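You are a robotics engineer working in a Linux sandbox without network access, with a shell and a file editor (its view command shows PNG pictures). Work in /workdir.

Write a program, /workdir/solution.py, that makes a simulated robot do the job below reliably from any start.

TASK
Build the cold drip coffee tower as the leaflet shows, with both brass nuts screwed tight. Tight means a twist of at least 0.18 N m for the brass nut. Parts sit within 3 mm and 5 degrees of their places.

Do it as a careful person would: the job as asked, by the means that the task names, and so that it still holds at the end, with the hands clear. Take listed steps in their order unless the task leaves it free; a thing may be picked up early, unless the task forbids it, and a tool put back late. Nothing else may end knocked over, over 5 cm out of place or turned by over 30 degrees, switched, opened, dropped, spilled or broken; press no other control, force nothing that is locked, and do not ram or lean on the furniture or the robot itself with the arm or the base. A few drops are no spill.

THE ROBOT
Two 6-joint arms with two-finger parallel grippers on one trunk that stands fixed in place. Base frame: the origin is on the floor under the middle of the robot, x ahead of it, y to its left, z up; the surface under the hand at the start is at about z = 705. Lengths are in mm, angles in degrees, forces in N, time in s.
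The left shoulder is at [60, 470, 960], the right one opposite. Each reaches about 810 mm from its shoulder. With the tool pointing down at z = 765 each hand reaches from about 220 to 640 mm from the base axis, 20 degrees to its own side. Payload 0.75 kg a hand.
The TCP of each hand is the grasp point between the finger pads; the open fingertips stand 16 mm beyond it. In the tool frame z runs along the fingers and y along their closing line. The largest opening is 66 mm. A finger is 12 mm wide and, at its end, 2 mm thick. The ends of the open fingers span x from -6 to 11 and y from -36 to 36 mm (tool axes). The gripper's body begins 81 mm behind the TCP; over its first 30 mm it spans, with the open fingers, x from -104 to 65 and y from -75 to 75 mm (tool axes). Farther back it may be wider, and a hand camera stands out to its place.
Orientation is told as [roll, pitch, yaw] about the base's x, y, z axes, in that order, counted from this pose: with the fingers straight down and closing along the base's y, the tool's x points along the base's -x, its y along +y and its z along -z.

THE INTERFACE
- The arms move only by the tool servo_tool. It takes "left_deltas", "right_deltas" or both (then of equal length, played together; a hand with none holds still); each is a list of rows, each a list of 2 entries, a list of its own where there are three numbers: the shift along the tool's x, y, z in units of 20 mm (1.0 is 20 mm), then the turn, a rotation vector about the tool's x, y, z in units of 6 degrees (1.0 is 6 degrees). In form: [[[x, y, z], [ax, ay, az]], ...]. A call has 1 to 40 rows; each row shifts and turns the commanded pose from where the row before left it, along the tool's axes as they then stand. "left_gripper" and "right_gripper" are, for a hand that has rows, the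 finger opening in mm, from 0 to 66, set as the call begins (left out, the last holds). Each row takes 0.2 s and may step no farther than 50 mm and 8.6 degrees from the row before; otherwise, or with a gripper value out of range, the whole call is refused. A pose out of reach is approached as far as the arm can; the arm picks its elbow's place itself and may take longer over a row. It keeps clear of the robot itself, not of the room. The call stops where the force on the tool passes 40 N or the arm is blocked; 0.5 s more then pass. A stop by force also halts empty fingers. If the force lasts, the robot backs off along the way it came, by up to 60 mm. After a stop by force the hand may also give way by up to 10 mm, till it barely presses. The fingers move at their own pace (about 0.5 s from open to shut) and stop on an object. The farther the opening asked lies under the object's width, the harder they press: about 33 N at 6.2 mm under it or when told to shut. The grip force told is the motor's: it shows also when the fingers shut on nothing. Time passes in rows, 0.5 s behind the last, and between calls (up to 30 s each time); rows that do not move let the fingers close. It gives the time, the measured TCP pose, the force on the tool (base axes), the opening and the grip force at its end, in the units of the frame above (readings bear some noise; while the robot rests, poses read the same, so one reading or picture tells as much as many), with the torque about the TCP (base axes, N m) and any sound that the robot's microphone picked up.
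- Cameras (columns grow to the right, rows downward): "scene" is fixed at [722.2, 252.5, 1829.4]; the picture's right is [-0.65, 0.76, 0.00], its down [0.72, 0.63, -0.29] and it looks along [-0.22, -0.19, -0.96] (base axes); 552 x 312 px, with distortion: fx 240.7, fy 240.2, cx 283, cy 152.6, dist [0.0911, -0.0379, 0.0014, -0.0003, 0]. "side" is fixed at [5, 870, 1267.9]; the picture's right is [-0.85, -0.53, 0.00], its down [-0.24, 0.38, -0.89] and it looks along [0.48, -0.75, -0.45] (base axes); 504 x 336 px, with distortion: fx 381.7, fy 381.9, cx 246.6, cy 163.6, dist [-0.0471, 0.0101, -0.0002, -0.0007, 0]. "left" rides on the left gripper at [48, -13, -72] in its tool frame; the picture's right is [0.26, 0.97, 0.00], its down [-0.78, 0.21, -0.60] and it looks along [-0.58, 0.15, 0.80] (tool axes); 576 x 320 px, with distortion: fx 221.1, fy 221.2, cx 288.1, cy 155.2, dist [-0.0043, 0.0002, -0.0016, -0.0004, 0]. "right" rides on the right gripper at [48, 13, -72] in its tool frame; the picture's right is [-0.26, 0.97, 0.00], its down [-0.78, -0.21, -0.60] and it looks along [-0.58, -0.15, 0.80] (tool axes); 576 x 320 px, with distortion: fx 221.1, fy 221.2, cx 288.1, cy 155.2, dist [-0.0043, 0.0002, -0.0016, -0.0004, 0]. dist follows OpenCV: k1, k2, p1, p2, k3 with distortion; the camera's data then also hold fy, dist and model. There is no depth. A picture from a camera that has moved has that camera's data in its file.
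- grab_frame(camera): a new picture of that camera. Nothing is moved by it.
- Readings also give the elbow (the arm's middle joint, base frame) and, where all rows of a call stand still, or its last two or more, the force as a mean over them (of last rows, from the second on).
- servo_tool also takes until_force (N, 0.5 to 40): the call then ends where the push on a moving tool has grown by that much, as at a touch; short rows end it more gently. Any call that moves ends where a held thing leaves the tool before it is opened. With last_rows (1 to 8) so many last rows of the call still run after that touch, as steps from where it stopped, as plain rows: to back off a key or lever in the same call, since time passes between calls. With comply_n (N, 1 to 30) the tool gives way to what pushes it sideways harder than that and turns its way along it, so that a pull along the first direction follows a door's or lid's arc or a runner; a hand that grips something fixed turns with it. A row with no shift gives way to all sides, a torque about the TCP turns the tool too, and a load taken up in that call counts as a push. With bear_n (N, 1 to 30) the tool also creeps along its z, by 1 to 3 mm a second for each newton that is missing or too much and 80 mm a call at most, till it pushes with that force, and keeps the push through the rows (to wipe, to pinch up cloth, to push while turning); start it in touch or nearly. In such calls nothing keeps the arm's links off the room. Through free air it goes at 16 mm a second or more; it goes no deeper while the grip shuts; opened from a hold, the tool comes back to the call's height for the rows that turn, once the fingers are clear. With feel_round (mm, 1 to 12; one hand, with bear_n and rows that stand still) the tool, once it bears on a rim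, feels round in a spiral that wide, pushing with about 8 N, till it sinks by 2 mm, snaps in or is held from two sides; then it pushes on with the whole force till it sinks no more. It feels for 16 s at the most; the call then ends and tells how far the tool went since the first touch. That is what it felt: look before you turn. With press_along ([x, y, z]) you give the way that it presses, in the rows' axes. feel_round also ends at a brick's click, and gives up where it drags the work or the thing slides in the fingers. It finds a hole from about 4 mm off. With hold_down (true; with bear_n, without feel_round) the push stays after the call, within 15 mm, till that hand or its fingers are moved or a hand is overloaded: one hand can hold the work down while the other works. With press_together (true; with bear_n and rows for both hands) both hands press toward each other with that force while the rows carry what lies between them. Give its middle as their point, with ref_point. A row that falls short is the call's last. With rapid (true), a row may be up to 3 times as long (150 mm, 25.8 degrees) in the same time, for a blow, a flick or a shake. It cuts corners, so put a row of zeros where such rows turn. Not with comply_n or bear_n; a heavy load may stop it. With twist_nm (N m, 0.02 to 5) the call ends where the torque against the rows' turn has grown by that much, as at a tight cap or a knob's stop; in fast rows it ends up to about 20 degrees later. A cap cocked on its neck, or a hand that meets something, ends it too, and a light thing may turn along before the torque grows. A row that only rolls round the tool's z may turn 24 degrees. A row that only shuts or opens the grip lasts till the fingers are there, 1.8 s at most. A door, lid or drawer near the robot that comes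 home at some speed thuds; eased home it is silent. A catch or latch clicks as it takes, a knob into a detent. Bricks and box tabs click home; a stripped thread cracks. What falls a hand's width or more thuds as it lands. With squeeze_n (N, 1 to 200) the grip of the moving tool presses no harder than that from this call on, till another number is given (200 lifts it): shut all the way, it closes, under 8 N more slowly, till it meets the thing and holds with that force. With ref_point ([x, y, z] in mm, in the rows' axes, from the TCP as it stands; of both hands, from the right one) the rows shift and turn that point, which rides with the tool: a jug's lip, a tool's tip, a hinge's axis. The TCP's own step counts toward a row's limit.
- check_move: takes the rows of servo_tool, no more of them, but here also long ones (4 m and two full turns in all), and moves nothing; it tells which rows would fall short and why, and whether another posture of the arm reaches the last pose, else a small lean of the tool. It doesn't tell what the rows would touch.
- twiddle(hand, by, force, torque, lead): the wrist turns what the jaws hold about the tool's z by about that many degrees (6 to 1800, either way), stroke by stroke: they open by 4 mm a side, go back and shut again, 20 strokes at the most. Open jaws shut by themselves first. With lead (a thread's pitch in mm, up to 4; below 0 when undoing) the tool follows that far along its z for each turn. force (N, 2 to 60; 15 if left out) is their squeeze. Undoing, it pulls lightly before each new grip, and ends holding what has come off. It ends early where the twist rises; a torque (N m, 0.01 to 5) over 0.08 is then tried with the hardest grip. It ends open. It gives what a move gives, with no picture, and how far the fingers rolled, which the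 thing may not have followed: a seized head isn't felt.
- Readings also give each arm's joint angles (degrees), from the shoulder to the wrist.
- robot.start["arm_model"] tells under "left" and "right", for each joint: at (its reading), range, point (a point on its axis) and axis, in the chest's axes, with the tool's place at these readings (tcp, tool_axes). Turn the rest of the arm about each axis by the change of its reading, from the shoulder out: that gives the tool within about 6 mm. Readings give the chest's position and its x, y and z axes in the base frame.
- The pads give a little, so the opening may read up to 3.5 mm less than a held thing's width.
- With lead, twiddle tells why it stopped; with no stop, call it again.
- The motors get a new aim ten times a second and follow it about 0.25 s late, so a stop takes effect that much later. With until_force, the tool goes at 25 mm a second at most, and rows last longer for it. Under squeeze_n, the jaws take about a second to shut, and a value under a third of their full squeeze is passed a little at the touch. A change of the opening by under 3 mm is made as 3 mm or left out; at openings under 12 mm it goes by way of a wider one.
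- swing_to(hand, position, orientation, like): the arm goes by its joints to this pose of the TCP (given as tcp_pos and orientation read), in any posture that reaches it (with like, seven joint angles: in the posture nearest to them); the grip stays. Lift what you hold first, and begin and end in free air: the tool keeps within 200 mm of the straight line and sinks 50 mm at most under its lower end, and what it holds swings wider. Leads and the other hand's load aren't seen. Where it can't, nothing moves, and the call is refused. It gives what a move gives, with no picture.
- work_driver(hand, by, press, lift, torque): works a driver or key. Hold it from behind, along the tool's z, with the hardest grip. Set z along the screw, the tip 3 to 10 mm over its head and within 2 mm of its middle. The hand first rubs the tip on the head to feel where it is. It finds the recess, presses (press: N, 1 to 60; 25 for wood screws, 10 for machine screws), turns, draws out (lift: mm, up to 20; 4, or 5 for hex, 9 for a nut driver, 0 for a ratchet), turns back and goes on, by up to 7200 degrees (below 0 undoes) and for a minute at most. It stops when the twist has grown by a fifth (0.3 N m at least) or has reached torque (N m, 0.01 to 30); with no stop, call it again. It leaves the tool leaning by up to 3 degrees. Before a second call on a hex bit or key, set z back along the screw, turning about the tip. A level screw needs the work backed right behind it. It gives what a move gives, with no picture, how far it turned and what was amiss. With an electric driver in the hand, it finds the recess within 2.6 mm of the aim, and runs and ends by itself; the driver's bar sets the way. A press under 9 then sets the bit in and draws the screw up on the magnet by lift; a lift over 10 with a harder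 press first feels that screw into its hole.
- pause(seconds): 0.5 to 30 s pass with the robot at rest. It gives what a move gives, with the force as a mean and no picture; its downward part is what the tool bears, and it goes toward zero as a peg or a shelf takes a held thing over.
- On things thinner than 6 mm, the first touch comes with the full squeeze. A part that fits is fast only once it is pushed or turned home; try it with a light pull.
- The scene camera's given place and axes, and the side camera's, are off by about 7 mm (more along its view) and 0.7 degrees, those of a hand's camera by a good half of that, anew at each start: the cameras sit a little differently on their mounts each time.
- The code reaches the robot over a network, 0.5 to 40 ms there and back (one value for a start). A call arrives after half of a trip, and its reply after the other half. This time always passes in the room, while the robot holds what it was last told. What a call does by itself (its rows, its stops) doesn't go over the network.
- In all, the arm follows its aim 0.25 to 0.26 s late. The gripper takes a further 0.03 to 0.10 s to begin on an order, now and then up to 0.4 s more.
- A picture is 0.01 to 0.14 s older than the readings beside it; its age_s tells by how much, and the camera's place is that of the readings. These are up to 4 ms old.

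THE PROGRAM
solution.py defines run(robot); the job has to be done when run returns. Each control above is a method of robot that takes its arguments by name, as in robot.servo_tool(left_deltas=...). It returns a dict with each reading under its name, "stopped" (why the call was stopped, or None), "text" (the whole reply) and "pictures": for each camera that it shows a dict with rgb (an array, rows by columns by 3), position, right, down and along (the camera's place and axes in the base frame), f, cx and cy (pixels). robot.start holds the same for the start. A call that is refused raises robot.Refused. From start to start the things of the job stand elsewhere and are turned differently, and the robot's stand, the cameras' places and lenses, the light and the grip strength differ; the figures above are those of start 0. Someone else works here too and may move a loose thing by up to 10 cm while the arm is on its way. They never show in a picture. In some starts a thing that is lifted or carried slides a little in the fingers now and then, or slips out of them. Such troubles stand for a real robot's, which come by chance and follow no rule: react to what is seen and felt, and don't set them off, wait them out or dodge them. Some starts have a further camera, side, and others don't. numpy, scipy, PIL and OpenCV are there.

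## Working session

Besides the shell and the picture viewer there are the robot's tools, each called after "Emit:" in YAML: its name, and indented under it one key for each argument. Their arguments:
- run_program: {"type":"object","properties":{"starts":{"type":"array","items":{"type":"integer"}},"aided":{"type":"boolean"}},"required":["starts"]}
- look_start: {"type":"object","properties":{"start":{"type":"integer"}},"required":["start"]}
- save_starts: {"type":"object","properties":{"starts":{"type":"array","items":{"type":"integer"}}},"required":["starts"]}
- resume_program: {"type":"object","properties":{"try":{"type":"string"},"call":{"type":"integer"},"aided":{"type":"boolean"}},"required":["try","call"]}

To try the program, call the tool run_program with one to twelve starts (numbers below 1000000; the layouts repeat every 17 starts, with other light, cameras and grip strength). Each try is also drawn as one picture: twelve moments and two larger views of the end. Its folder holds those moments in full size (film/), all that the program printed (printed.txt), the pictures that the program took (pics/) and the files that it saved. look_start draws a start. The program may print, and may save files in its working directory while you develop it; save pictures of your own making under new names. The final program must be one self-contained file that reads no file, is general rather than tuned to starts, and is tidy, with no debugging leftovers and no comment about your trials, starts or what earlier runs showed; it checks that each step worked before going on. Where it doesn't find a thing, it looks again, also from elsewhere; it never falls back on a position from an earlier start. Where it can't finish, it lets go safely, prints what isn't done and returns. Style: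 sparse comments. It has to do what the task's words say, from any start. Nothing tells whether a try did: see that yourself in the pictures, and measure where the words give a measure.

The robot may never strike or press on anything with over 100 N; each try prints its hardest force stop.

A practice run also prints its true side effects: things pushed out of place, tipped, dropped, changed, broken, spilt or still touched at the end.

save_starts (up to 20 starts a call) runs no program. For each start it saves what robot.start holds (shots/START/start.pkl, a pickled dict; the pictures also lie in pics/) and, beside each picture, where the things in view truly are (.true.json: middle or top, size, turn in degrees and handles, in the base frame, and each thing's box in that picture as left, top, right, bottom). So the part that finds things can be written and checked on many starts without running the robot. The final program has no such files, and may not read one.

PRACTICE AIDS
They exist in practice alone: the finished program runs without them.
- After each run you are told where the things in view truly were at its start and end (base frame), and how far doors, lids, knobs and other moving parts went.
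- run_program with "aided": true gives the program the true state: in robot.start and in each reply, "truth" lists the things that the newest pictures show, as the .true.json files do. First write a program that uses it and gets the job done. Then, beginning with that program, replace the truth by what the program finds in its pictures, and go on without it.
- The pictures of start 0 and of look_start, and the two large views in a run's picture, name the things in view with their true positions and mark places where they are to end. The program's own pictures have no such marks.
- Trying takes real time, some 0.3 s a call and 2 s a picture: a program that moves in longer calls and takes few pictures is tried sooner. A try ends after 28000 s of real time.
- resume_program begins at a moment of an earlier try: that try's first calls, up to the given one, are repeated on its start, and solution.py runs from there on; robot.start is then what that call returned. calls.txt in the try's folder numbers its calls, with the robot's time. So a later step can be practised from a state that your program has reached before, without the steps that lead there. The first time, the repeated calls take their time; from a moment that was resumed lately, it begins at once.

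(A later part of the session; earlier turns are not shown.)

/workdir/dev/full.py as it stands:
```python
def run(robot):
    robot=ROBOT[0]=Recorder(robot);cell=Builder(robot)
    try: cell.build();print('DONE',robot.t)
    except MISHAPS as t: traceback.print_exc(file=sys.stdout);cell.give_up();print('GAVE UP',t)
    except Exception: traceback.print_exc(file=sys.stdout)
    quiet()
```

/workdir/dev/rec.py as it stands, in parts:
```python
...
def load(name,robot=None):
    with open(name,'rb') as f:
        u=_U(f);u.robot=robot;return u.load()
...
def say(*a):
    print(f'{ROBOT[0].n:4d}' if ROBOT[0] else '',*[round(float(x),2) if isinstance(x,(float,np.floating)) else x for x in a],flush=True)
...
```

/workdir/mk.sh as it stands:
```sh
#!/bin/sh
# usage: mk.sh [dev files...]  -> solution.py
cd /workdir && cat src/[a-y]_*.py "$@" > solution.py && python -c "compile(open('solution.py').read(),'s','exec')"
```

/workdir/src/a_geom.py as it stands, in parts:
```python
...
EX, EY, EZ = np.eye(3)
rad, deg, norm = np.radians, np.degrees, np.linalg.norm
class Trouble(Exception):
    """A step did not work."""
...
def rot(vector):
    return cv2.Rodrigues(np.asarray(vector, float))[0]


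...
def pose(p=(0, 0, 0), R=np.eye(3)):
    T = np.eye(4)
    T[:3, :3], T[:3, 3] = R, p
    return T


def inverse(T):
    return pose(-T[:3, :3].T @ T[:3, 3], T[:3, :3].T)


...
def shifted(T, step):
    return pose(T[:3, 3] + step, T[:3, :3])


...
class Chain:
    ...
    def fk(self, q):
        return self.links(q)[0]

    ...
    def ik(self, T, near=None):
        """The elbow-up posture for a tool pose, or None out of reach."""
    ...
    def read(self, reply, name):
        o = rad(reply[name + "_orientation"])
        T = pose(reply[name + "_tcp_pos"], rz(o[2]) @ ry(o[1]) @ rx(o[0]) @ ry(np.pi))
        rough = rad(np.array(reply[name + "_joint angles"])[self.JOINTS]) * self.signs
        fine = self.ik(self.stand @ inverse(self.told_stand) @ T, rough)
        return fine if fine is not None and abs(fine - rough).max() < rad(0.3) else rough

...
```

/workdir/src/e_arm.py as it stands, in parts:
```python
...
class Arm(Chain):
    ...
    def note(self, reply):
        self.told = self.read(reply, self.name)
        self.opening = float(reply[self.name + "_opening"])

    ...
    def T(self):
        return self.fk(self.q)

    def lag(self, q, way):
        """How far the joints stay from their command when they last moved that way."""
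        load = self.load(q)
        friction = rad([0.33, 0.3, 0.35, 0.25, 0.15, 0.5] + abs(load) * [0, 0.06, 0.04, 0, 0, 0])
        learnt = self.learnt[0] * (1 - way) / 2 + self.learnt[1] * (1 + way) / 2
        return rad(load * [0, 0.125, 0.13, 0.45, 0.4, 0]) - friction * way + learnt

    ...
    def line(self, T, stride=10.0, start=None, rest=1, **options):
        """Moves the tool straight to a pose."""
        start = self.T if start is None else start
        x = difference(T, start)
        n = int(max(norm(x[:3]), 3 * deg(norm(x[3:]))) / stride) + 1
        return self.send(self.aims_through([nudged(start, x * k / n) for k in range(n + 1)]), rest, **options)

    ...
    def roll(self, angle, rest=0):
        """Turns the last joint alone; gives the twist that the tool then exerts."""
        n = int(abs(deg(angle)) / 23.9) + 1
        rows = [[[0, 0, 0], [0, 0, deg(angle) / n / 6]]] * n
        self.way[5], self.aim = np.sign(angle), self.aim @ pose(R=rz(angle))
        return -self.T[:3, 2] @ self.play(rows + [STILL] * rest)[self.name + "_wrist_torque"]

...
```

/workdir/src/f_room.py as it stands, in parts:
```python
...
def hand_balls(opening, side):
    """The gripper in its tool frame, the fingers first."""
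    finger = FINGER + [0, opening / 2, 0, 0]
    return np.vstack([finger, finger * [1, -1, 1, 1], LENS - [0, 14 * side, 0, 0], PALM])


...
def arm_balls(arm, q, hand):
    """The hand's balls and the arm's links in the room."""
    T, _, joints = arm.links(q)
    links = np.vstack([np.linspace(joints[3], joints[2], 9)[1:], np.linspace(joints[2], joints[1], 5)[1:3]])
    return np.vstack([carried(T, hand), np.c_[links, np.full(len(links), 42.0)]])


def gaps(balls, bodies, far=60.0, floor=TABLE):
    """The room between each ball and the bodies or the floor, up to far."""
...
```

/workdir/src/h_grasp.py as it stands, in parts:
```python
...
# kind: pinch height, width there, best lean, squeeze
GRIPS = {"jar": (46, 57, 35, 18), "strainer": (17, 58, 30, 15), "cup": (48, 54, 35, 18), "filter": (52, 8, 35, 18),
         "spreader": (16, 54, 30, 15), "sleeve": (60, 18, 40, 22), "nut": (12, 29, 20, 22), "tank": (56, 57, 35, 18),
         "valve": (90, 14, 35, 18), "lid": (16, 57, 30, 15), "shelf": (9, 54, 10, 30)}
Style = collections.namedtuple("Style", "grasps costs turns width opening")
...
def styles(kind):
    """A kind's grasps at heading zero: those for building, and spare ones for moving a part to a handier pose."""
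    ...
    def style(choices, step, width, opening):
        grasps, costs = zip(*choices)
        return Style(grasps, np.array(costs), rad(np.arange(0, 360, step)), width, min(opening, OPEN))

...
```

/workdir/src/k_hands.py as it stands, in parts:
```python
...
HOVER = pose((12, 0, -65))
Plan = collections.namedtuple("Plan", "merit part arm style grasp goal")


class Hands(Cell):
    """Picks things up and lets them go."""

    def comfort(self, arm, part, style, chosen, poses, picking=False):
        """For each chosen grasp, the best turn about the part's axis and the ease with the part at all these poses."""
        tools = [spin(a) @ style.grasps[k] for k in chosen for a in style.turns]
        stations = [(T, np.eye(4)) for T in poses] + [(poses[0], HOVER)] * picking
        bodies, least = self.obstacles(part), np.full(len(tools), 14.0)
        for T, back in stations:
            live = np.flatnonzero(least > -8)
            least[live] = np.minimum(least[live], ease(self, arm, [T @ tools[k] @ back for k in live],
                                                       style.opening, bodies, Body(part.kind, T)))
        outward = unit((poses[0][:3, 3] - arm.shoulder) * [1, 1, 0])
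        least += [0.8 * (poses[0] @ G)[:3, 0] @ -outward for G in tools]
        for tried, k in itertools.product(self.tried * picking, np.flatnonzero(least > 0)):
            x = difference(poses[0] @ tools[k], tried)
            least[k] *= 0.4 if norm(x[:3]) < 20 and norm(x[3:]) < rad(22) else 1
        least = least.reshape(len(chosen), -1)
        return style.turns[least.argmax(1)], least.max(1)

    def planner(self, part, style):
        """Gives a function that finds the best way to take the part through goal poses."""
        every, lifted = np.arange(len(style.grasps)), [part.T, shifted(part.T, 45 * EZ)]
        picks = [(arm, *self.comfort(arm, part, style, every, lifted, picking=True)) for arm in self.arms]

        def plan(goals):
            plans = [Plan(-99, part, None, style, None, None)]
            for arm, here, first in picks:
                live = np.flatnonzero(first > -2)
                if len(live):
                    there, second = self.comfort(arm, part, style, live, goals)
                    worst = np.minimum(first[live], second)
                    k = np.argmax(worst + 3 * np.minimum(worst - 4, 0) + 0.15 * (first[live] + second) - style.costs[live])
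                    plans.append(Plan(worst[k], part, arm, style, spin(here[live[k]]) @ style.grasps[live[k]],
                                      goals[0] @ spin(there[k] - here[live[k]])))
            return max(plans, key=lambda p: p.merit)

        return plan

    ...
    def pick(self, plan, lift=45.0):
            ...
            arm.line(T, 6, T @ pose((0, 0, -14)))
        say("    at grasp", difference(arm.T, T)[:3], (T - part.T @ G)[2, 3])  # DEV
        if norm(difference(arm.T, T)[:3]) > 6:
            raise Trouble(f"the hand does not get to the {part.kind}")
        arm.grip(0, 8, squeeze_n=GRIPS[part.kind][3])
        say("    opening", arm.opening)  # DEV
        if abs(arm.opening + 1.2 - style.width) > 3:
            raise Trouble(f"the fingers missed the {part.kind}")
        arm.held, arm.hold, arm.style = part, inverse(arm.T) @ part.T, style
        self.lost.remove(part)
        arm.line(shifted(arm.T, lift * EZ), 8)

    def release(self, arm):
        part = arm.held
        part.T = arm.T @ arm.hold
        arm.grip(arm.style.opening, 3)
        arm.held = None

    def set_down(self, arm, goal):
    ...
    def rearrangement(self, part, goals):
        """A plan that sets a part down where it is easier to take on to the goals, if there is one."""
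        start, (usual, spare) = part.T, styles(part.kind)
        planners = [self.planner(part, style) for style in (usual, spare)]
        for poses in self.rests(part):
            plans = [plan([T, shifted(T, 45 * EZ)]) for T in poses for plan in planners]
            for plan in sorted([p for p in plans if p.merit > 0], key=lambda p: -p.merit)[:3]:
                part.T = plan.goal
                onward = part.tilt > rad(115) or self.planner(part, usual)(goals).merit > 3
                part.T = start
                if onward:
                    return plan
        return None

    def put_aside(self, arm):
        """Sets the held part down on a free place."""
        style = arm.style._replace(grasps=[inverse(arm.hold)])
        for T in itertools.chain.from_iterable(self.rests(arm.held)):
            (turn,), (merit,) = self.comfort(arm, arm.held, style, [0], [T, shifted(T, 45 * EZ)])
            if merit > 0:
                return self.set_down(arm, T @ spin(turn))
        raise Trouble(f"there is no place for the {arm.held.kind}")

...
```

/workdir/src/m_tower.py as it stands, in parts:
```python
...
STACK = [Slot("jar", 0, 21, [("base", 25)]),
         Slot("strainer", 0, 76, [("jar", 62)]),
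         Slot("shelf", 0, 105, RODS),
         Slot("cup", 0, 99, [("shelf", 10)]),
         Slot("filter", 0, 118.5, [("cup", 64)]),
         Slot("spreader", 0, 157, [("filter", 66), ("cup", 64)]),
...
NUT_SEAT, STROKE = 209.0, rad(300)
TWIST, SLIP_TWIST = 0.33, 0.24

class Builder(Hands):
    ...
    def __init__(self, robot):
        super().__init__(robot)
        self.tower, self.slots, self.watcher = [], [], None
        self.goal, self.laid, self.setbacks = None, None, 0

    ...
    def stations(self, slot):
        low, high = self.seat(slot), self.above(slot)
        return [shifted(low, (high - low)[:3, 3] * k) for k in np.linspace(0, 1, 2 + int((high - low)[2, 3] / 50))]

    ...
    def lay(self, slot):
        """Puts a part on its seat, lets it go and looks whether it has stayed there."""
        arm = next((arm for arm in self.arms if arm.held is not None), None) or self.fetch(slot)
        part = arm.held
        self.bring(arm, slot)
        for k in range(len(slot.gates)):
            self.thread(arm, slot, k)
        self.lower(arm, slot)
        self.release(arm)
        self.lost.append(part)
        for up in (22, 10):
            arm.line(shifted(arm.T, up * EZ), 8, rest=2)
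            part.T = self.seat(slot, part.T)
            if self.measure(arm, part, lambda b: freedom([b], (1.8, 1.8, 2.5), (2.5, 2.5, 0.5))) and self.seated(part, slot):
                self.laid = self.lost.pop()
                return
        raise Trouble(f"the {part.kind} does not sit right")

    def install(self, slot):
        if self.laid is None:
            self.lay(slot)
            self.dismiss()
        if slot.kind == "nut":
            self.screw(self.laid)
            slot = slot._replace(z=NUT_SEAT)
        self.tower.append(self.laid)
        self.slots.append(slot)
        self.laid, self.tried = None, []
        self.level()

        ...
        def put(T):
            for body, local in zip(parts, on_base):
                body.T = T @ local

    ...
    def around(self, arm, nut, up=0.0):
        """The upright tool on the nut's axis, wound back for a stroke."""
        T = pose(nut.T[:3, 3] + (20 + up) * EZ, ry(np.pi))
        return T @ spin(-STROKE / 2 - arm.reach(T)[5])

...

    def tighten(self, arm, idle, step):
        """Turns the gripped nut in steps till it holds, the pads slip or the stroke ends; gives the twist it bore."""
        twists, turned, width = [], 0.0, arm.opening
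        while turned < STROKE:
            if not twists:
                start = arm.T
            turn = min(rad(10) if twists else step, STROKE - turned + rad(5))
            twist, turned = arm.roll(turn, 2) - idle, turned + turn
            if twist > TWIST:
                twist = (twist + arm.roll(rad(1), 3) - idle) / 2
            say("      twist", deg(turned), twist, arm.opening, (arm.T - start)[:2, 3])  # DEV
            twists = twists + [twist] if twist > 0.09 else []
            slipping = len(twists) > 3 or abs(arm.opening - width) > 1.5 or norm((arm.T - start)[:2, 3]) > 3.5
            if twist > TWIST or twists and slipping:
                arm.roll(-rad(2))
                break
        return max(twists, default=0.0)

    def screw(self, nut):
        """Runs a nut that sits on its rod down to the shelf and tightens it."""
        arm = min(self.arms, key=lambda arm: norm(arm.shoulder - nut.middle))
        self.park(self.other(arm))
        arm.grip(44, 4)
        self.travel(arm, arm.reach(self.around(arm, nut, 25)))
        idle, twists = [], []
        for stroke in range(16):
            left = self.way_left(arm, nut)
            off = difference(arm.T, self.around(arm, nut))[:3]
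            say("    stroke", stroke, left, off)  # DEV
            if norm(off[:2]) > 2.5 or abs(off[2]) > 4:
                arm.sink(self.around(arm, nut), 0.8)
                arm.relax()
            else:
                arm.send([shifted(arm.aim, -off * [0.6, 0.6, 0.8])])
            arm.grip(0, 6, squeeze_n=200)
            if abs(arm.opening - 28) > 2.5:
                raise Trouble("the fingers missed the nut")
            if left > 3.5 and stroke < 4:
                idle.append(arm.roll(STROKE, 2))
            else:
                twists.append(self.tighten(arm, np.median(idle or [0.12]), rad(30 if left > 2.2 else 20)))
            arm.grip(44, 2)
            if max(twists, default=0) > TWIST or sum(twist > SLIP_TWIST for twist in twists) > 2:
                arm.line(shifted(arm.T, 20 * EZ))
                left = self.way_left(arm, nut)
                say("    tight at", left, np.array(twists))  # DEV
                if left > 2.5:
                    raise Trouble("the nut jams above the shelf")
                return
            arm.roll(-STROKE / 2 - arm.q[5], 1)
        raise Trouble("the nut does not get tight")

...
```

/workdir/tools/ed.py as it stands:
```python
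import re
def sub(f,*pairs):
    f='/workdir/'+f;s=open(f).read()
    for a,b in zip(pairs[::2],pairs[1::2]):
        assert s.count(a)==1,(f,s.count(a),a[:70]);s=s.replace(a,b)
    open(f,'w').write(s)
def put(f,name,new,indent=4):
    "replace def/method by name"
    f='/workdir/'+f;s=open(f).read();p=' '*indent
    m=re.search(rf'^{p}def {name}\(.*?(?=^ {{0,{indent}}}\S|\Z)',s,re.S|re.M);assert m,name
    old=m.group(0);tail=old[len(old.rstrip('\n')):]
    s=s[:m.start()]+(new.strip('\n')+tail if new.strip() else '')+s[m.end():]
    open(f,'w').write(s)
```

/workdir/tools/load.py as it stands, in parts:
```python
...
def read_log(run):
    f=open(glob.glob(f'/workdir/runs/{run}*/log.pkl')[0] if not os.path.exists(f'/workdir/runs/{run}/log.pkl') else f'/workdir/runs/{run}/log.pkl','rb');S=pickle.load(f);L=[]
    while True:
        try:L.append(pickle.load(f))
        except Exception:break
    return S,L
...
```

```bash
cd /workdir && cat > /tmp/b.py <<'EOF'
exec(open('/workdir/tools/load.py').read())
S,L=read_log('031_start25')
c=load('runs/031_start25/ck_13.pkl');arm=c.arms[1]
for n in range(1203,1213):
    name,k,r=L[n-1];print(n,name,{a:(len(b) if 'deltas' in a else b) for a,b in k.items()},r.get('time'),r.get('right_tcp_pos'),r.get('right_joint angles'),r.get('right_force'),r.get('left_tcp_pos'))
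# commanded path
aim=arm.aim.copy()
for n in range(1202,1211):
    name,k,r=L[n-1]
    if name=='swing_to' and k['hand']=='right': print('swing',n)
    if name=='servo_tool' and 'right_deltas' in k:
        for i,(s,t) in enumerate(k['right_deltas']):
            aim=aim@pose(np.array(s)*20,rot(rad(np.array(t)*6)))
            if n==1210:
                q=arm.ik(aim)+arm.offsets;q=q+arm.lag(q,np.zeros(6));hand=hand_balls(57,-1)
                B=arm_balls(arm,q,hand);g=gaps(B,c.tower);j=g.argmin()
                print(i,arm.fk(q)[:3,3],deg(q),'gap',g.min().round(1),j,len(hand),B[j])
EOF
python /tmp/b.py
```

```text
1203 servo_tool {'right_deltas': 18} 1961.5 [331.7, -156.5, 789.1] [40.1, 33.7, 0.0, 98.3, 22.3, 58.9, -104.9] [0.7, 0.0, 3.8] [273.2, 517.3, 1013.2]
1204 servo_tool {'right_deltas': 1} 1962.2 [331.6, -156.6, 788.9] [40.1, 33.7, 0.0, 98.3, 22.3, 58.9, -104.9] [-0.1, 0.3, 3.6] [273.3, 517.3, 1013.3]
1205 grab_frame {'camera': 'right'} None None None None None
1206 servo_tool {'right_deltas': 6} 1963.9 [307.2, -138.6, 744.7] [44.9, 38.2, 0.0, 100.4, 23.0, 50.4, -103.6] [0.9, 0.6, 3.8] [273.4, 517.3, 1013.4]
1207 servo_tool {'right_deltas': 4} 1965.2 [301.5, -135.0, 733.3] [46.0, 39.7, 0.0, 100.4, 23.2, 48.6, -103.1] [1.6, -0.2, 3.8] [273.4, 517.2, 1013.5]
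1208 servo_tool {'right_deltas': 8, 'right_gripper': 0.0, 'squeeze_n': 15} 1967.9 [301.4, -135.0, 733.2] [46.0, 39.7, 0.0, 100.4, 23.3, 48.6, -103.1] [0.1, -0.6, 3.9] [273.6, 517.2, 1013.7]
1209 servo_tool {'right_deltas': 7} 1969.9 [297.9, -140.8, 762.6] [46.0, 35.6, 0.0, 100.9, 20.9, 53.6, -99.1] [4.1, 4.9, -20.1] [273.5, 517.3, 1013.8]
1210 servo_tool {'right_deltas': 28} 1976.6 [304.6, 15.8, 1042.8] [63.1, 18.3, 0.0, 73.0, 0.4, 60.9, -1.9] [0.5, 0.2, 3.1] [273.6, 517.2, 1013.8]
1211 servo_tool {'left_deltas': 1, 'left_gripper': 66.0} 1977.5 [304.5, 15.8, 1042.6] [63.1, 18.3, 0.0, 73.0, 0.4, 60.9, -1.9] [-0.2, -0.1, 3.6] [273.6, 517.1, 1013.8]
1212 servo_tool {'left_deltas': 22} 1982.5 [304.5, 15.6, 1040.9] [63.1, 18.4, 0.0, 73.1, 0.4, 60.8, -1.9] [0.0, 0.4, 3.1] [382.5, 54.1, 1008.1]
0 [ 306.4  -138.05  786.43] [ 45.44  33.    99.61  19.9   56.68 -96.49] gap 15.8 186 217 [279.54 -82.19 921.5    9.  ]
1 [ 313.49 -141.23  806.65] [ 44.51  30.9   98.53  18.97  59.9  -95.96] gap 28.3 187 217 [286.65 -87.67 932.17   9.  ]
2 [ 313.49 -141.23  806.65] [ 44.51  30.9   98.53  18.97  59.9  -95.96] gap 28.3 187 217 [286.65 -87.67 932.17   9.  ]
3 [ 306.34 -136.99  826.61] [ 45.57  28.36  98.39  18.67  62.29 -94.49] gap 34.6 183 217 [293.9  -70.79 949.1    9.  ]
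4 [ 301.2  -135.54  846.46] [ 46.18  25.82  98.25  18.37  64.68 -93.02] gap 43.0 183 217 [288.77 -69.36 968.95   9.  ]
5 [ 295.52 -134.94  866.15] [ 46.8   23.28  98.11  18.08  67.07 -91.55] gap 56.1 183 217 [283.04 -68.69 988.6    9.  ]
6 [ 295.52 -134.94  866.15] [ 46.8   23.28  98.11  18.08  67.07 -91.55] gap 56.1 183 217 [283.04 -68.69 988.6    9.  ]
7 [ 298.81 -124.04  881.76] [ 48.    22.16  96.09  16.82  67.54 -85.01] gap 48.8 183 217 [ 287.47  -55.84 1003.25    9.  ]
8 [ 301.34 -113.41  898.11] [ 49.2   21.04  94.08  15.56  68.01 -78.46] gap 49.5 183 217 [ 291.61  -43.94 1019.02    9.  ]
9 [ 303.1  -103.11  915.16] [ 50.4   19.92  92.06  14.3   68.49 -71.92] gap 44.6 9 217 [ 270.95 -114.87  920.13    3.88]
10 [304.1  -93.21 932.89] [ 51.6   18.81  90.05  13.04  68.96 -65.37] gap 35.3 0 217 [ 273.8  -101.81  921.27    1.78]
11 [304.34 -83.79 951.26] [ 52.8   17.69  88.04  11.79  69.43 -58.83] gap 33.8 0 217 [273.73 -89.74 938.81   1.78]
12 [303.82 -74.9  970.24] [ 53.99  16.58  86.02  10.53  69.9  -52.28] gap 40.6 0 217 [273.12 -78.08 957.04   1.78]
13 [302.57 -66.62 989.77] [ 55.19  15.46  84.01   9.27  70.37 -45.74] gap 49.2 0 217 [271.97 -66.91 975.96   1.78]
14 [ 300.59  -59.01 1009.83] [ 56.39  14.35  82.     8.01  70.84 -39.19] gap 53.2 33 217 [331.17 -52.53 997.56   1.78]
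15 [ 297.91  -52.14 1030.36] [ 57.59  13.24  79.99   6.75  71.31 -32.65] gap 60.0 0 217 [ 268.18  -46.44 1015.84    1.78]
16 [ 294.57  -46.06 1051.32] [ 58.79  12.13  77.98   5.5   71.78 -26.1 ] gap 60.0 0 217 [ 265.59  -37.32 1036.8     1.78]
17 [ 290.59  -40.85 1072.65] [ 59.99  11.02  75.97   4.24  72.25 -19.56] gap 60.0 0 217 [ 262.56  -29.07 1058.4     1.78]
18 [ 286.    -36.55 1094.31] [ 61.19   9.91  73.96   2.98  72.72 -13.02] gap 60.0 0 217 [ 259.13  -21.79 1080.62    1.78]
19 [ 280.86  -33.23 1116.24] [62.39  8.8  71.95  1.72 73.19 -6.47] gap 60.0 0 217 [ 255.34  -15.58 1103.43    1.78]
20 [ 275.22  -30.92 1138.38] [63.59  7.7  69.94  0.46 73.66  0.07] gap 60.0 0 217 [ 251.2   -10.53 1126.78    1.78]
21 [ 275.22  -30.92 1138.38] [63.59  7.7  69.94  0.46 73.66  0.07] gap 60.0 0 217 [ 251.2   -10.53 1126.78    1.78]
22 [ 281.35  -18.47 1109.18] [63.61 10.59 71.2   0.46 70.96  0.08] gap 60.0 0 217 [ 257.2     1.67 1097.39    1.78]
23 [ 286.57   -7.78 1091.34] [63.63 12.69 71.7   0.46 68.39  0.08] gap 60.0 0 217 [ 262.42   12.35 1079.55    1.78]
24 [ 291.44    2.2  1073.08] [63.64 14.78 72.2   0.46 65.81  0.08] gap 60.0 0 217 [ 267.29   22.33 1061.28    1.78]
25 [ 295.95   11.48 1054.42] [63.66 16.88 72.69  0.46 63.24  0.08] gap 47.6 35 217 [ 322.92   -2.55 1038.19    1.78]
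26 [ 300.11   20.04 1035.41] [63.67 18.97 73.19  0.45 60.67  0.08] gap 30.3 35 217 [ 327.08    6.   1019.18    1.78]
27 [ 300.11   20.04 1035.41] [63.67 18.97 73.19  0.45 60.67  0.08] gap 30.3 35 217 [ 327.08    6.   1019.18    1.78]
```

```bash
cd /workdir && cat > /tmp/b.py <<'EOF'
exec(open('/workdir/tools/load.py').read())
S,L=read_log('031_start25')
c=load('runs/031_start25/ck_13.pkl');arm=c.arms[1]
print(c.tower[0].T[:3,3],deg(np.arctan2(c.tower[0].T[1,0],c.tower[0].T[0,0])))
for n in (1203,1206,1207,1208,1209):
    name,k,r=L[n-1];arm.note(r)
    hand=hand_balls(57,-1);B=arm_balls(arm,arm.q,hand)
    for b in c.tower:
        g=gaps(B,[b],floor=0);j=g.argmin()
        if g.min()<25: print(n,b.kind,g.min().round(1),j,B[j],hand[j] if j<len(hand) else '')
    print([ (t['name'],t['centre'],t['tilt'],t['yaw']) for t in r['truth'] if t['name'] in('tank lid','drip tower base','tower shelf')])
EOF
python /tmp/b.py; ls runs/031_start25/film; grep -n "" runs/031_start25/printed.txt | awk '/1201/{p=1} p{print; if(n++>6)exit}' | cut -c1-200
```

```text
[303.77  21.05 705.  ] 48.35810537291262
[('tank lid', [302.0, -139.0, 717.0], 12, -31.0), ('tower shelf', [308.0, 18.0, 909.0], 0, -132.0), ('tower shelf', [308.0, 17.0, 815.0], 0, -132.0), ('drip tower base', [308.0, 18.0, 817.0], 0, -132.0)]
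1206 shelf 23.7 186 [275.68 -84.6  880.17   9.  ] [ -94.5     4.97 -114.6     9.  ]
[('tank lid', [302.0, -139.0, 717.0], 12, -31.0), ('tower shelf', [308.0, 18.0, 909.0], 0, -132.0), ('tower shelf', [308.0, 17.0, 815.0], 0, -132.0), ('drip tower base', [308.0, 18.0, 817.0], 0, -132.0)]
[('tank lid', [302.0, -139.0, 717.0], 12, -31.0), ('tower shelf', [308.0, 18.0, 909.0], 0, -132.0), ('tower shelf', [308.0, 17.0, 815.0], 0, -132.0), ('drip tower base', [308.0, 18.0, 817.0], 0, -132.0)]
[('tank lid', [302.0, -139.0, 717.0], 12, -31.0), ('tower shelf', [308.0, 18.0, 909.0], 0, -132.0), ('tower shelf', [308.0, 17.0, 815.0], 0, -132.0), ('drip tower base', [308.0, 18.0, 817.0], 0, -132.0)]
1209 shelf 8.4 186 [268.95 -81.11 896.27   9.  ] [ -94.5     4.97 -114.6     9.  ]
[('tank lid', [298.0, -145.0, 747.0], 14, -31.0), ('tower shelf', [308.0, 18.0, 909.0], 0, -132.0), ('tower shelf', [307.0, 17.0, 815.0], 0, -132.0), ('drip tower base', [308.0, 18.0, 817.0], 0, -132.0)]
00_0s.png
01_52s.png
02_167s.png
03_268s.png
04_452s.png
05_876s.png
06_1077s.png
07_1470s.png
08_1810s.png
09_2228s.png
10_3038s.png
11_3252s.png
651:== checkpoint 13 call 1201 t 1955 cpu 203
652:1201   lid plan 13.35 right [ 299.71 -135.89  716.46] 12.26 [-0.79 -1.37 25.35] 28.0
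653:1205     refit lid [-1.32  1.32 -1.4 ] 0.67 150
654:1207     at grasp [ 0.22 -0.93 -0.37] 0.0
655:1208     opening 56.0
656:  SOUND 1210 ['heard: thud, thud, thud']
657:1214     measured 0.2 0.72 321 [0.13 0.17 0.16]
658:1216     measured 0.2 0.72 320 [0.13 0.17 0.16]
```

```bash
cd /workdir && cat > /tmp/c.py <<'EOF'
exec(open('/workdir/tools/load.py').read())
for d in sorted(glob.glob('/workdir/runs/031*')):
    S,L=read_log(os.path.basename(d));o=[];ff=[];F=[]
    for n,(name,k,r) in enumerate(L[:-1]):
        for h in('left','right'):
            if name=='servo_tool' and k.get(h+'_gripper')==0 and k.get('squeeze_n')==200: ff.append(r[h+'_finger_force'])
            if name=='servo_tool' and k.get(h+'_gripper')==0 and k.get('squeeze_n',200)<100:
                n2,k2,r2=L[n+1]
                if h+'_deltas' in k2 and len(k2[h+'_deltas'])==7 and not r2['stopped']: o.append(f"{r2[h+'_tcp_pos'][2]-r[h+'_tcp_pos'][2]:.0f}/{r2[h+'_force'][2]:.0f}")
            if name=='servo_tool' and not isinstance(r,str) and h+'_deltas' in k: F.append((norm(r[h+'_force']),n+1))
    print(d[-7:],np.median(ff or [0]),*o);print('    big F',[(round(f),n) for f,n in sorted(F)[::-1][:8]])
EOF
python /tmp/c.py; python -c "
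import pickle
S=pickle.load(open('/workdir/runs/031_start25/log.pkl','rb'))
print([ (j['range']) for j in S['arm_model']['left']['joints']] if 'joints' in S['arm_model']['left'] else S['arm_model']['left'])"
```

```text
start19 26.9 45/-8 46/-7 45/-6 49/-7 48/-7 45/-7 46/-7 43/-8 45/-6 47/-7 46/-7 44/-7 48/-7 46/-7
    big F [(26, 161), (25, 153), (25, 160), (24, 157), (23, 375), (22, 373), (22, 165), (22, 9)]
start22 0.0 44/-7 44/-8 44/-6 47/-6 43/-7 46/-7 44/-7
    big F [(26, 244), (23, 241), (21, 411), (20, 498), (20, 9), (20, 599), (19, 516), (19, 36)]
start24 31.9 42/-6 45/-8 45/-5 44/-6 43/-8 47/-8 44/-7 45/-7 47/-6 43/-6 44/-7 41/-7 43/-6 42/-6
    big F [(24, 274), (23, 270), (22, 277), (22, 506), (22, 275), (22, 510), (22, 507), (22, 271)]
start25 27.0 43/-7 46/-6 44/-7 46/-7 49/-6 46/-6 49/-10 48/-7 48/-6 42/-7 44/-7 47/-6 41/-6 29/-20
    big F [(25, 409), (25, 410), (25, 169), (24, 373), (24, 408), (24, 165), (24, 369), (23, 778)]
start26 32.9 43/-7 48/-8 46/-6 45/-7 46/-7 48/-7 45/-8 45/-8 46/-6 47/-6 46/-7 46/-8 47/-6 46/-7 47/-6
    big F [(27, 426), (26, 429), (26, 394), (26, 422), (26, 423), (25, 162), (25, 388), (25, 392)]
start28 0.0 42/-8 44/-9 46/-8 42/-7 44/-8 43/-7
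    big F [(21, 374), (21, 112), (20, 453), (20, 619), (19, 7), (19, 626), (19, 19), (19, 388)]
start31 24.0 44/-7 43/-8 45/-7 42/-8 44/-8 44/-7 45/-7 46/-8 45/-7 45/-8 45/-7 43/-8 46/-7 44/-6
    big F [(25, 255), (23, 445), (22, 922), (22, 450), (21, 734), (21, 446), (21, 643), (21, 676)]
start32 0.0 43/-7 45/-8 46/-7 46/-8 46/-6 44/-8
    big F [(22, 478), (22, 564), (21, 560), (21, 98), (20, 8), (20, 107), (19, 490), (19, 45)]
{'at': [53.31, 23.55, 0.0, 64.65, 0.08, 93.23, 53.06], 'range': [[-175.0, 175.0], [-104.0, 70.0], [0.0, 0.0], [2.0, 178.0], [-175.0, 175.0], [-105.0, 126.0], [-175.0, 175.0]], 'point': [[60.0, 470.0, -48.0], [60.0, 470.0, 0.0], [60.0, 470.0, 0.0], [164.2, 330.1, 251.2], [283.7, 169.8, 257.5], [343.4, 89.7, 260.7], [341.7, 91.7, 156.0]], 'axis': [[0.0, 0.0, -1.0], [0.8018, 0.5975, 0.0], [0.0, 0.0, 0.0], [0.8018, 0.5975, 0.0], [-0.5973, 0.8014, -0.0315], [0.8019, 0.5975, -0.0015], [0.0161, -0.0191, 0.9997]], 'slides': [False, False, False, False, False, False, False], 'tcp': [340.3, 93.5, 61.0], 'tool_axes': [[-0.9999, 0.0033, 0.0153], [0.0036, 0.9998, 0.019], [-0.0153, 0.0191, -0.9997]]}
```

```bash
cd /workdir && rm -rf src_old7 && cp -r src src_old7 && cat > /tmp/e.py <<'EOF'
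exec(open('tools/ed.py').read())
sub('src/h_grasp.py','"strainer": (17, 58','"strainer": (14.5, 58','"spreader": (16, 54','"spreader": (14.5, 54','"lid": (16, 57','"lid": (14.5, 57')
sub('src/k_hands.py',
'''Plan = collections.namedtuple("Plan", "merit part arm style grasp goal")
''','''Plan = collections.namedtuple("Plan", "merit part arm style grasp goal")


def rising(T):
    return [shifted(T, up * EZ) for up in (0, 50, 25)]
''',
'[(poses[0], HOVER)] * picking','[(poses[0], pose(HOVER[:3, 3] * k)) for k in (1, 0.5)] * picking',
'''        every, lifted = np.arange(len(style.grasps)), [part.T, shifted(part.T, 45 * EZ)]
        picks = [(arm, *self.comfort(arm, part, style, every, lifted, picking=True)) for arm in self.arms]''',
'''        every = np.arange(len(style.grasps))
        picks = [(arm, *self.comfort(arm, part, style, every, rising(part.T), picking=True)) for arm in self.arms]''',
'plan([T, shifted(T, 45 * EZ)])','plan(rising(T))',
'[0], [T, shifted(T, 45 * EZ)])','[0], rising(T))',
'''        arm.held, arm.hold, arm.style = part, inverse(arm.T) @ part.T, style
        self.lost.remove(part)
        arm.line(shifted(arm.T, lift * EZ), 8)
''','''        arm.held, arm.hold, arm.style = part, inverse(arm.T) @ part.T, style
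        self.lost.remove(part)
        start = arm.T
        arm.line(shifted(start, lift * EZ), 8)
        if (arm.T - start)[2, 3] < lift - 10:
            arm.line(start, 8)
            self.lost.append(part)
            self.release(arm)
            raise Trouble(f"the {part.kind} does not come up freely")
''')
sub('src/m_tower.py',
'''                self.laid = self.lost.pop()
                return
''','''                self.laid = self.lost.pop()
                arm.line(shifted(arm.T, 25 * EZ))
                return
''',
'TWIST, SLIP_TWIST = 0.33, 0.24','# A nut is tight once it has borne the first of these twists in one stroke, the second in two, and so on.\nTWISTS = 0.25, 0.22, 0.2, 0.18',
'self.goal, self.laid, self.setbacks = None, None, 0','self.goal, self.laid, self.setbacks, self.twists = None, None, 0, []',
'self.laid, self.tried = None, []','self.laid, self.tried, self.twists = None, [], []',
'(20 + up) * EZ','(19 + up) * EZ')
put('src/m_tower.py','tighten','''
def tighten(self, arm, idle, step):
    """Turns the gripped nut till it stalls in the pads or the stroke ends; gives the most twist that it bore."""
    twists, turned, width = [], 0.0, arm.opening
    while twists or turned < STROKE - rad(45):
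        if not twists:
            start = arm.T
        turn = rad(10) if twists else step
        twist, turned = arm.roll(turn, 2) - idle, turned + turn
        say("      twist", deg(turned), twist, arm.opening, (arm.T - start)[:2, 3])  # DEV
        if twists or twist > 0.09:
            twists.append(twist)
            slipping = abs(arm.opening - width) > 1 or norm((arm.T - start)[:2, 3]) > 2.5
            if slipping or twist > 0.33 or twists[0] + 0.1 * len(twists) > 0.47:
                break
    return max(twists, default=0.0)
''',indent=4)
sub('src/m_tower.py',
'''        idle, twists = [], []
        for stroke in range(16):''','''        idle = []
        for stroke in range(18):''',
'''                twists.append(self.tighten(arm, np.median(idle or [0.12]), rad(30 if left > 2.2 else 20)))
''','''                step = 10 if max(self.twists, default=0) > 0.15 else 20 if left < 2.2 else 30
                self.twists.append(self.tighten(arm, np.median(idle or [0.13]), rad(step)))
''',
'''            if max(twists, default=0) > TWIST or sum(twist > SLIP_TWIST for twist in twists) > 2:''',
'''            if any(twist > enough for twist, enough in zip(sorted(self.twists, reverse=True), TWISTS)):''',
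'''np.array(twists))  # DEV
                if left > 2.5:
''','''np.array(self.twists))  # DEV
                if left > 2.5:
                    self.twists = []
''')
EOF
python /tmp/e.py && sed -n '/def tighten/,/def rod_grasp/p' src/m_tower.py && cat dev/r1.py
```

```text
def tighten(self, arm, idle, step):
    """Turns the gripped nut till it stalls in the pads or the stroke ends; gives the most twist that it bore."""
    twists, turned, width = [], 0.0, arm.opening
    while twists or turned < STROKE - rad(45):
        if not twists:
            start = arm.T
        turn = rad(10) if twists else step
        twist, turned = arm.roll(turn, 2) - idle, turned + turn
        say("      twist", deg(turned), twist, arm.opening, (arm.T - start)[:2, 3])  # DEV
        if twists or twist > 0.09:
            twists.append(twist)
            slipping = abs(arm.opening - width) > 1 or norm((arm.T - start)[:2, 3]) > 2.5
            if slipping or twist > 0.33 or twists[0] + 0.1 * len(twists) > 0.47:
                break
    return max(twists, default=0.0)

    def screw(self, nut):
        """Runs a nut that sits on its rod down to the shelf and tightens it."""
        arm = min(self.arms, key=lambda arm: norm(arm.shoulder - nut.middle))
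        self.park(self.other(arm))
        arm.grip(44, 4)
        self.travel(arm, arm.reach(self.around(arm, nut, 25)))
        idle = []
        for stroke in range(18):
            left = self.way_left(arm, nut)
            off = difference(arm.T, self.around(arm, nut))[:3]
            say("    stroke", stroke, left, off)  # DEV
            if norm(off[:2]) > 2.5 or abs(off[2]) > 4:
                arm.sink(self.around(arm, nut), 0.8)
                arm.relax()
            else:
                arm.send([shifted(arm.aim, -off * [0.6, 0.6, 0.8])])
            arm.grip(0, 6, squeeze_n=200)
            if abs(arm.opening - 28) > 2.5:
                raise Trouble("the fingers missed the nut")
            if left > 3.5 and stroke < 4:
                idle.append(arm.roll(STROKE, 2))
            else:
                step = 10 if max(self.twists, default=0) > 0.15 else 20 if left < 2.2 else 30
                self.twists.append(self.tighten(arm, np.median(idle or [0.13]), rad(step)))
            arm.grip(44, 2)
            if any(twist > enough for twist, enough in zip(sorted(self.twists, reverse=True), TWISTS)):
                arm.line(shifted(arm.T, 20 * EZ))
                left = self.way_left(arm, nut)
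                say("    tight at", left, np.array(self.twists))  # DEV
                if left > 2.5:
                    self.twists = []
                    raise Trouble("the nut jams above the shelf")
                return
            arm.roll(-STROKE / 2 - arm.q[5], 1)
        raise Trouble("the nut does not get tight")

    # ------------------------------------------------------------ drawing the base near

    def rod_grasp(self, arm, poses):
def run(robot):
    cell=resume(robot,'runs/028_start29/ck_9.pkl')
    try: cell.go_on();print('DONE',ROBOT[0].t)
    except MISHAPS as t: traceback.print_exc(file=sys.stdout);cell.give_up();print('GAVE UP',t)
    except Exception: traceback.print_exc(file=sys.stdout)
    quiet()
```

```bash
cd /workdir && python - <<'EOF'
s=open('src/m_tower.py').read()
a=s.index('def tighten');b=s.index('    def screw')
blk=s[a:b]
s=s[:a]+''.join('    '+l if l.strip() else l for l in blk.splitlines(True))+s[b:]
open('src/m_tower.py','w').write(s)
EOF
sed -n '/def way_left/,/def screw/p' src/m_tower.py; ./mk.sh dev/rec.py dev/full.py && cat > /tmp/t.py <<'EOF'
exec(open('/workdir/tools/load.py').read())
c=load('runs/031_start25/ck_13.pkl');c.twists=[]
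lid=[b for b in c.things if b.kind=='lid'][0];t=time.time()
p=c.planner(lid,styles('lid')[0])(c.stations(STACK[13]));print(p.merit,p.arm.name,time.time()-t)
for up in range(0,51,10):
    T=shifted(lid.T@p.grasp,up*EZ);print(up,gaps(arm_balls(p.arm,p.arm.ik(T),hand_balls(57,p.arm.side)),c.tower,floor=0).min())
EOF
python /tmp/t.py
```

```text
    def way_left(self, arm, nut):
        """Looks how high the nut still stands over the shelf."""
        if not self.measure(arm, nut, lambda nut: freedom([nut], (0.5, 0.5, 1.2), (0.5, 0.5, 0))):
            if self.setbacks > 1:
                self.laid, self.lost = None, [nut]
            raise Trouble("the nut is not to be seen on its rod")
        return (inverse(self.tower[0].T) @ nut.T)[2, 3] - NUT_SEAT

    def tighten(self, arm, idle, step):
        """Turns the gripped nut till it stalls in the pads or the stroke ends; gives the most twist that it bore."""
        twists, turned, width = [], 0.0, arm.opening
        while twists or turned < STROKE - rad(45):
            if not twists:
                start = arm.T
            turn = rad(10) if twists else step
            twist, turned = arm.roll(turn, 2) - idle, turned + turn
            say("      twist", deg(turned), twist, arm.opening, (arm.T - start)[:2, 3])  # DEV
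            if twists or twist > 0.09:
                twists.append(twist)
                slipping = abs(arm.opening - width) > 1 or norm((arm.T - start)[:2, 3]) > 2.5
                if slipping or twist > 0.33 or twists[0] + 0.1 * len(twists) > 0.47:
                    break
        return max(twists, default=0.0)

    def screw(self, nut):
12.775114927367538 right 0.4062657356262207
0 32.390240317809834
10 25.32514594430505
20 18.7872562330891
30 14.791753980708158
40 14.194495665990445
50 14.666773962438494
```

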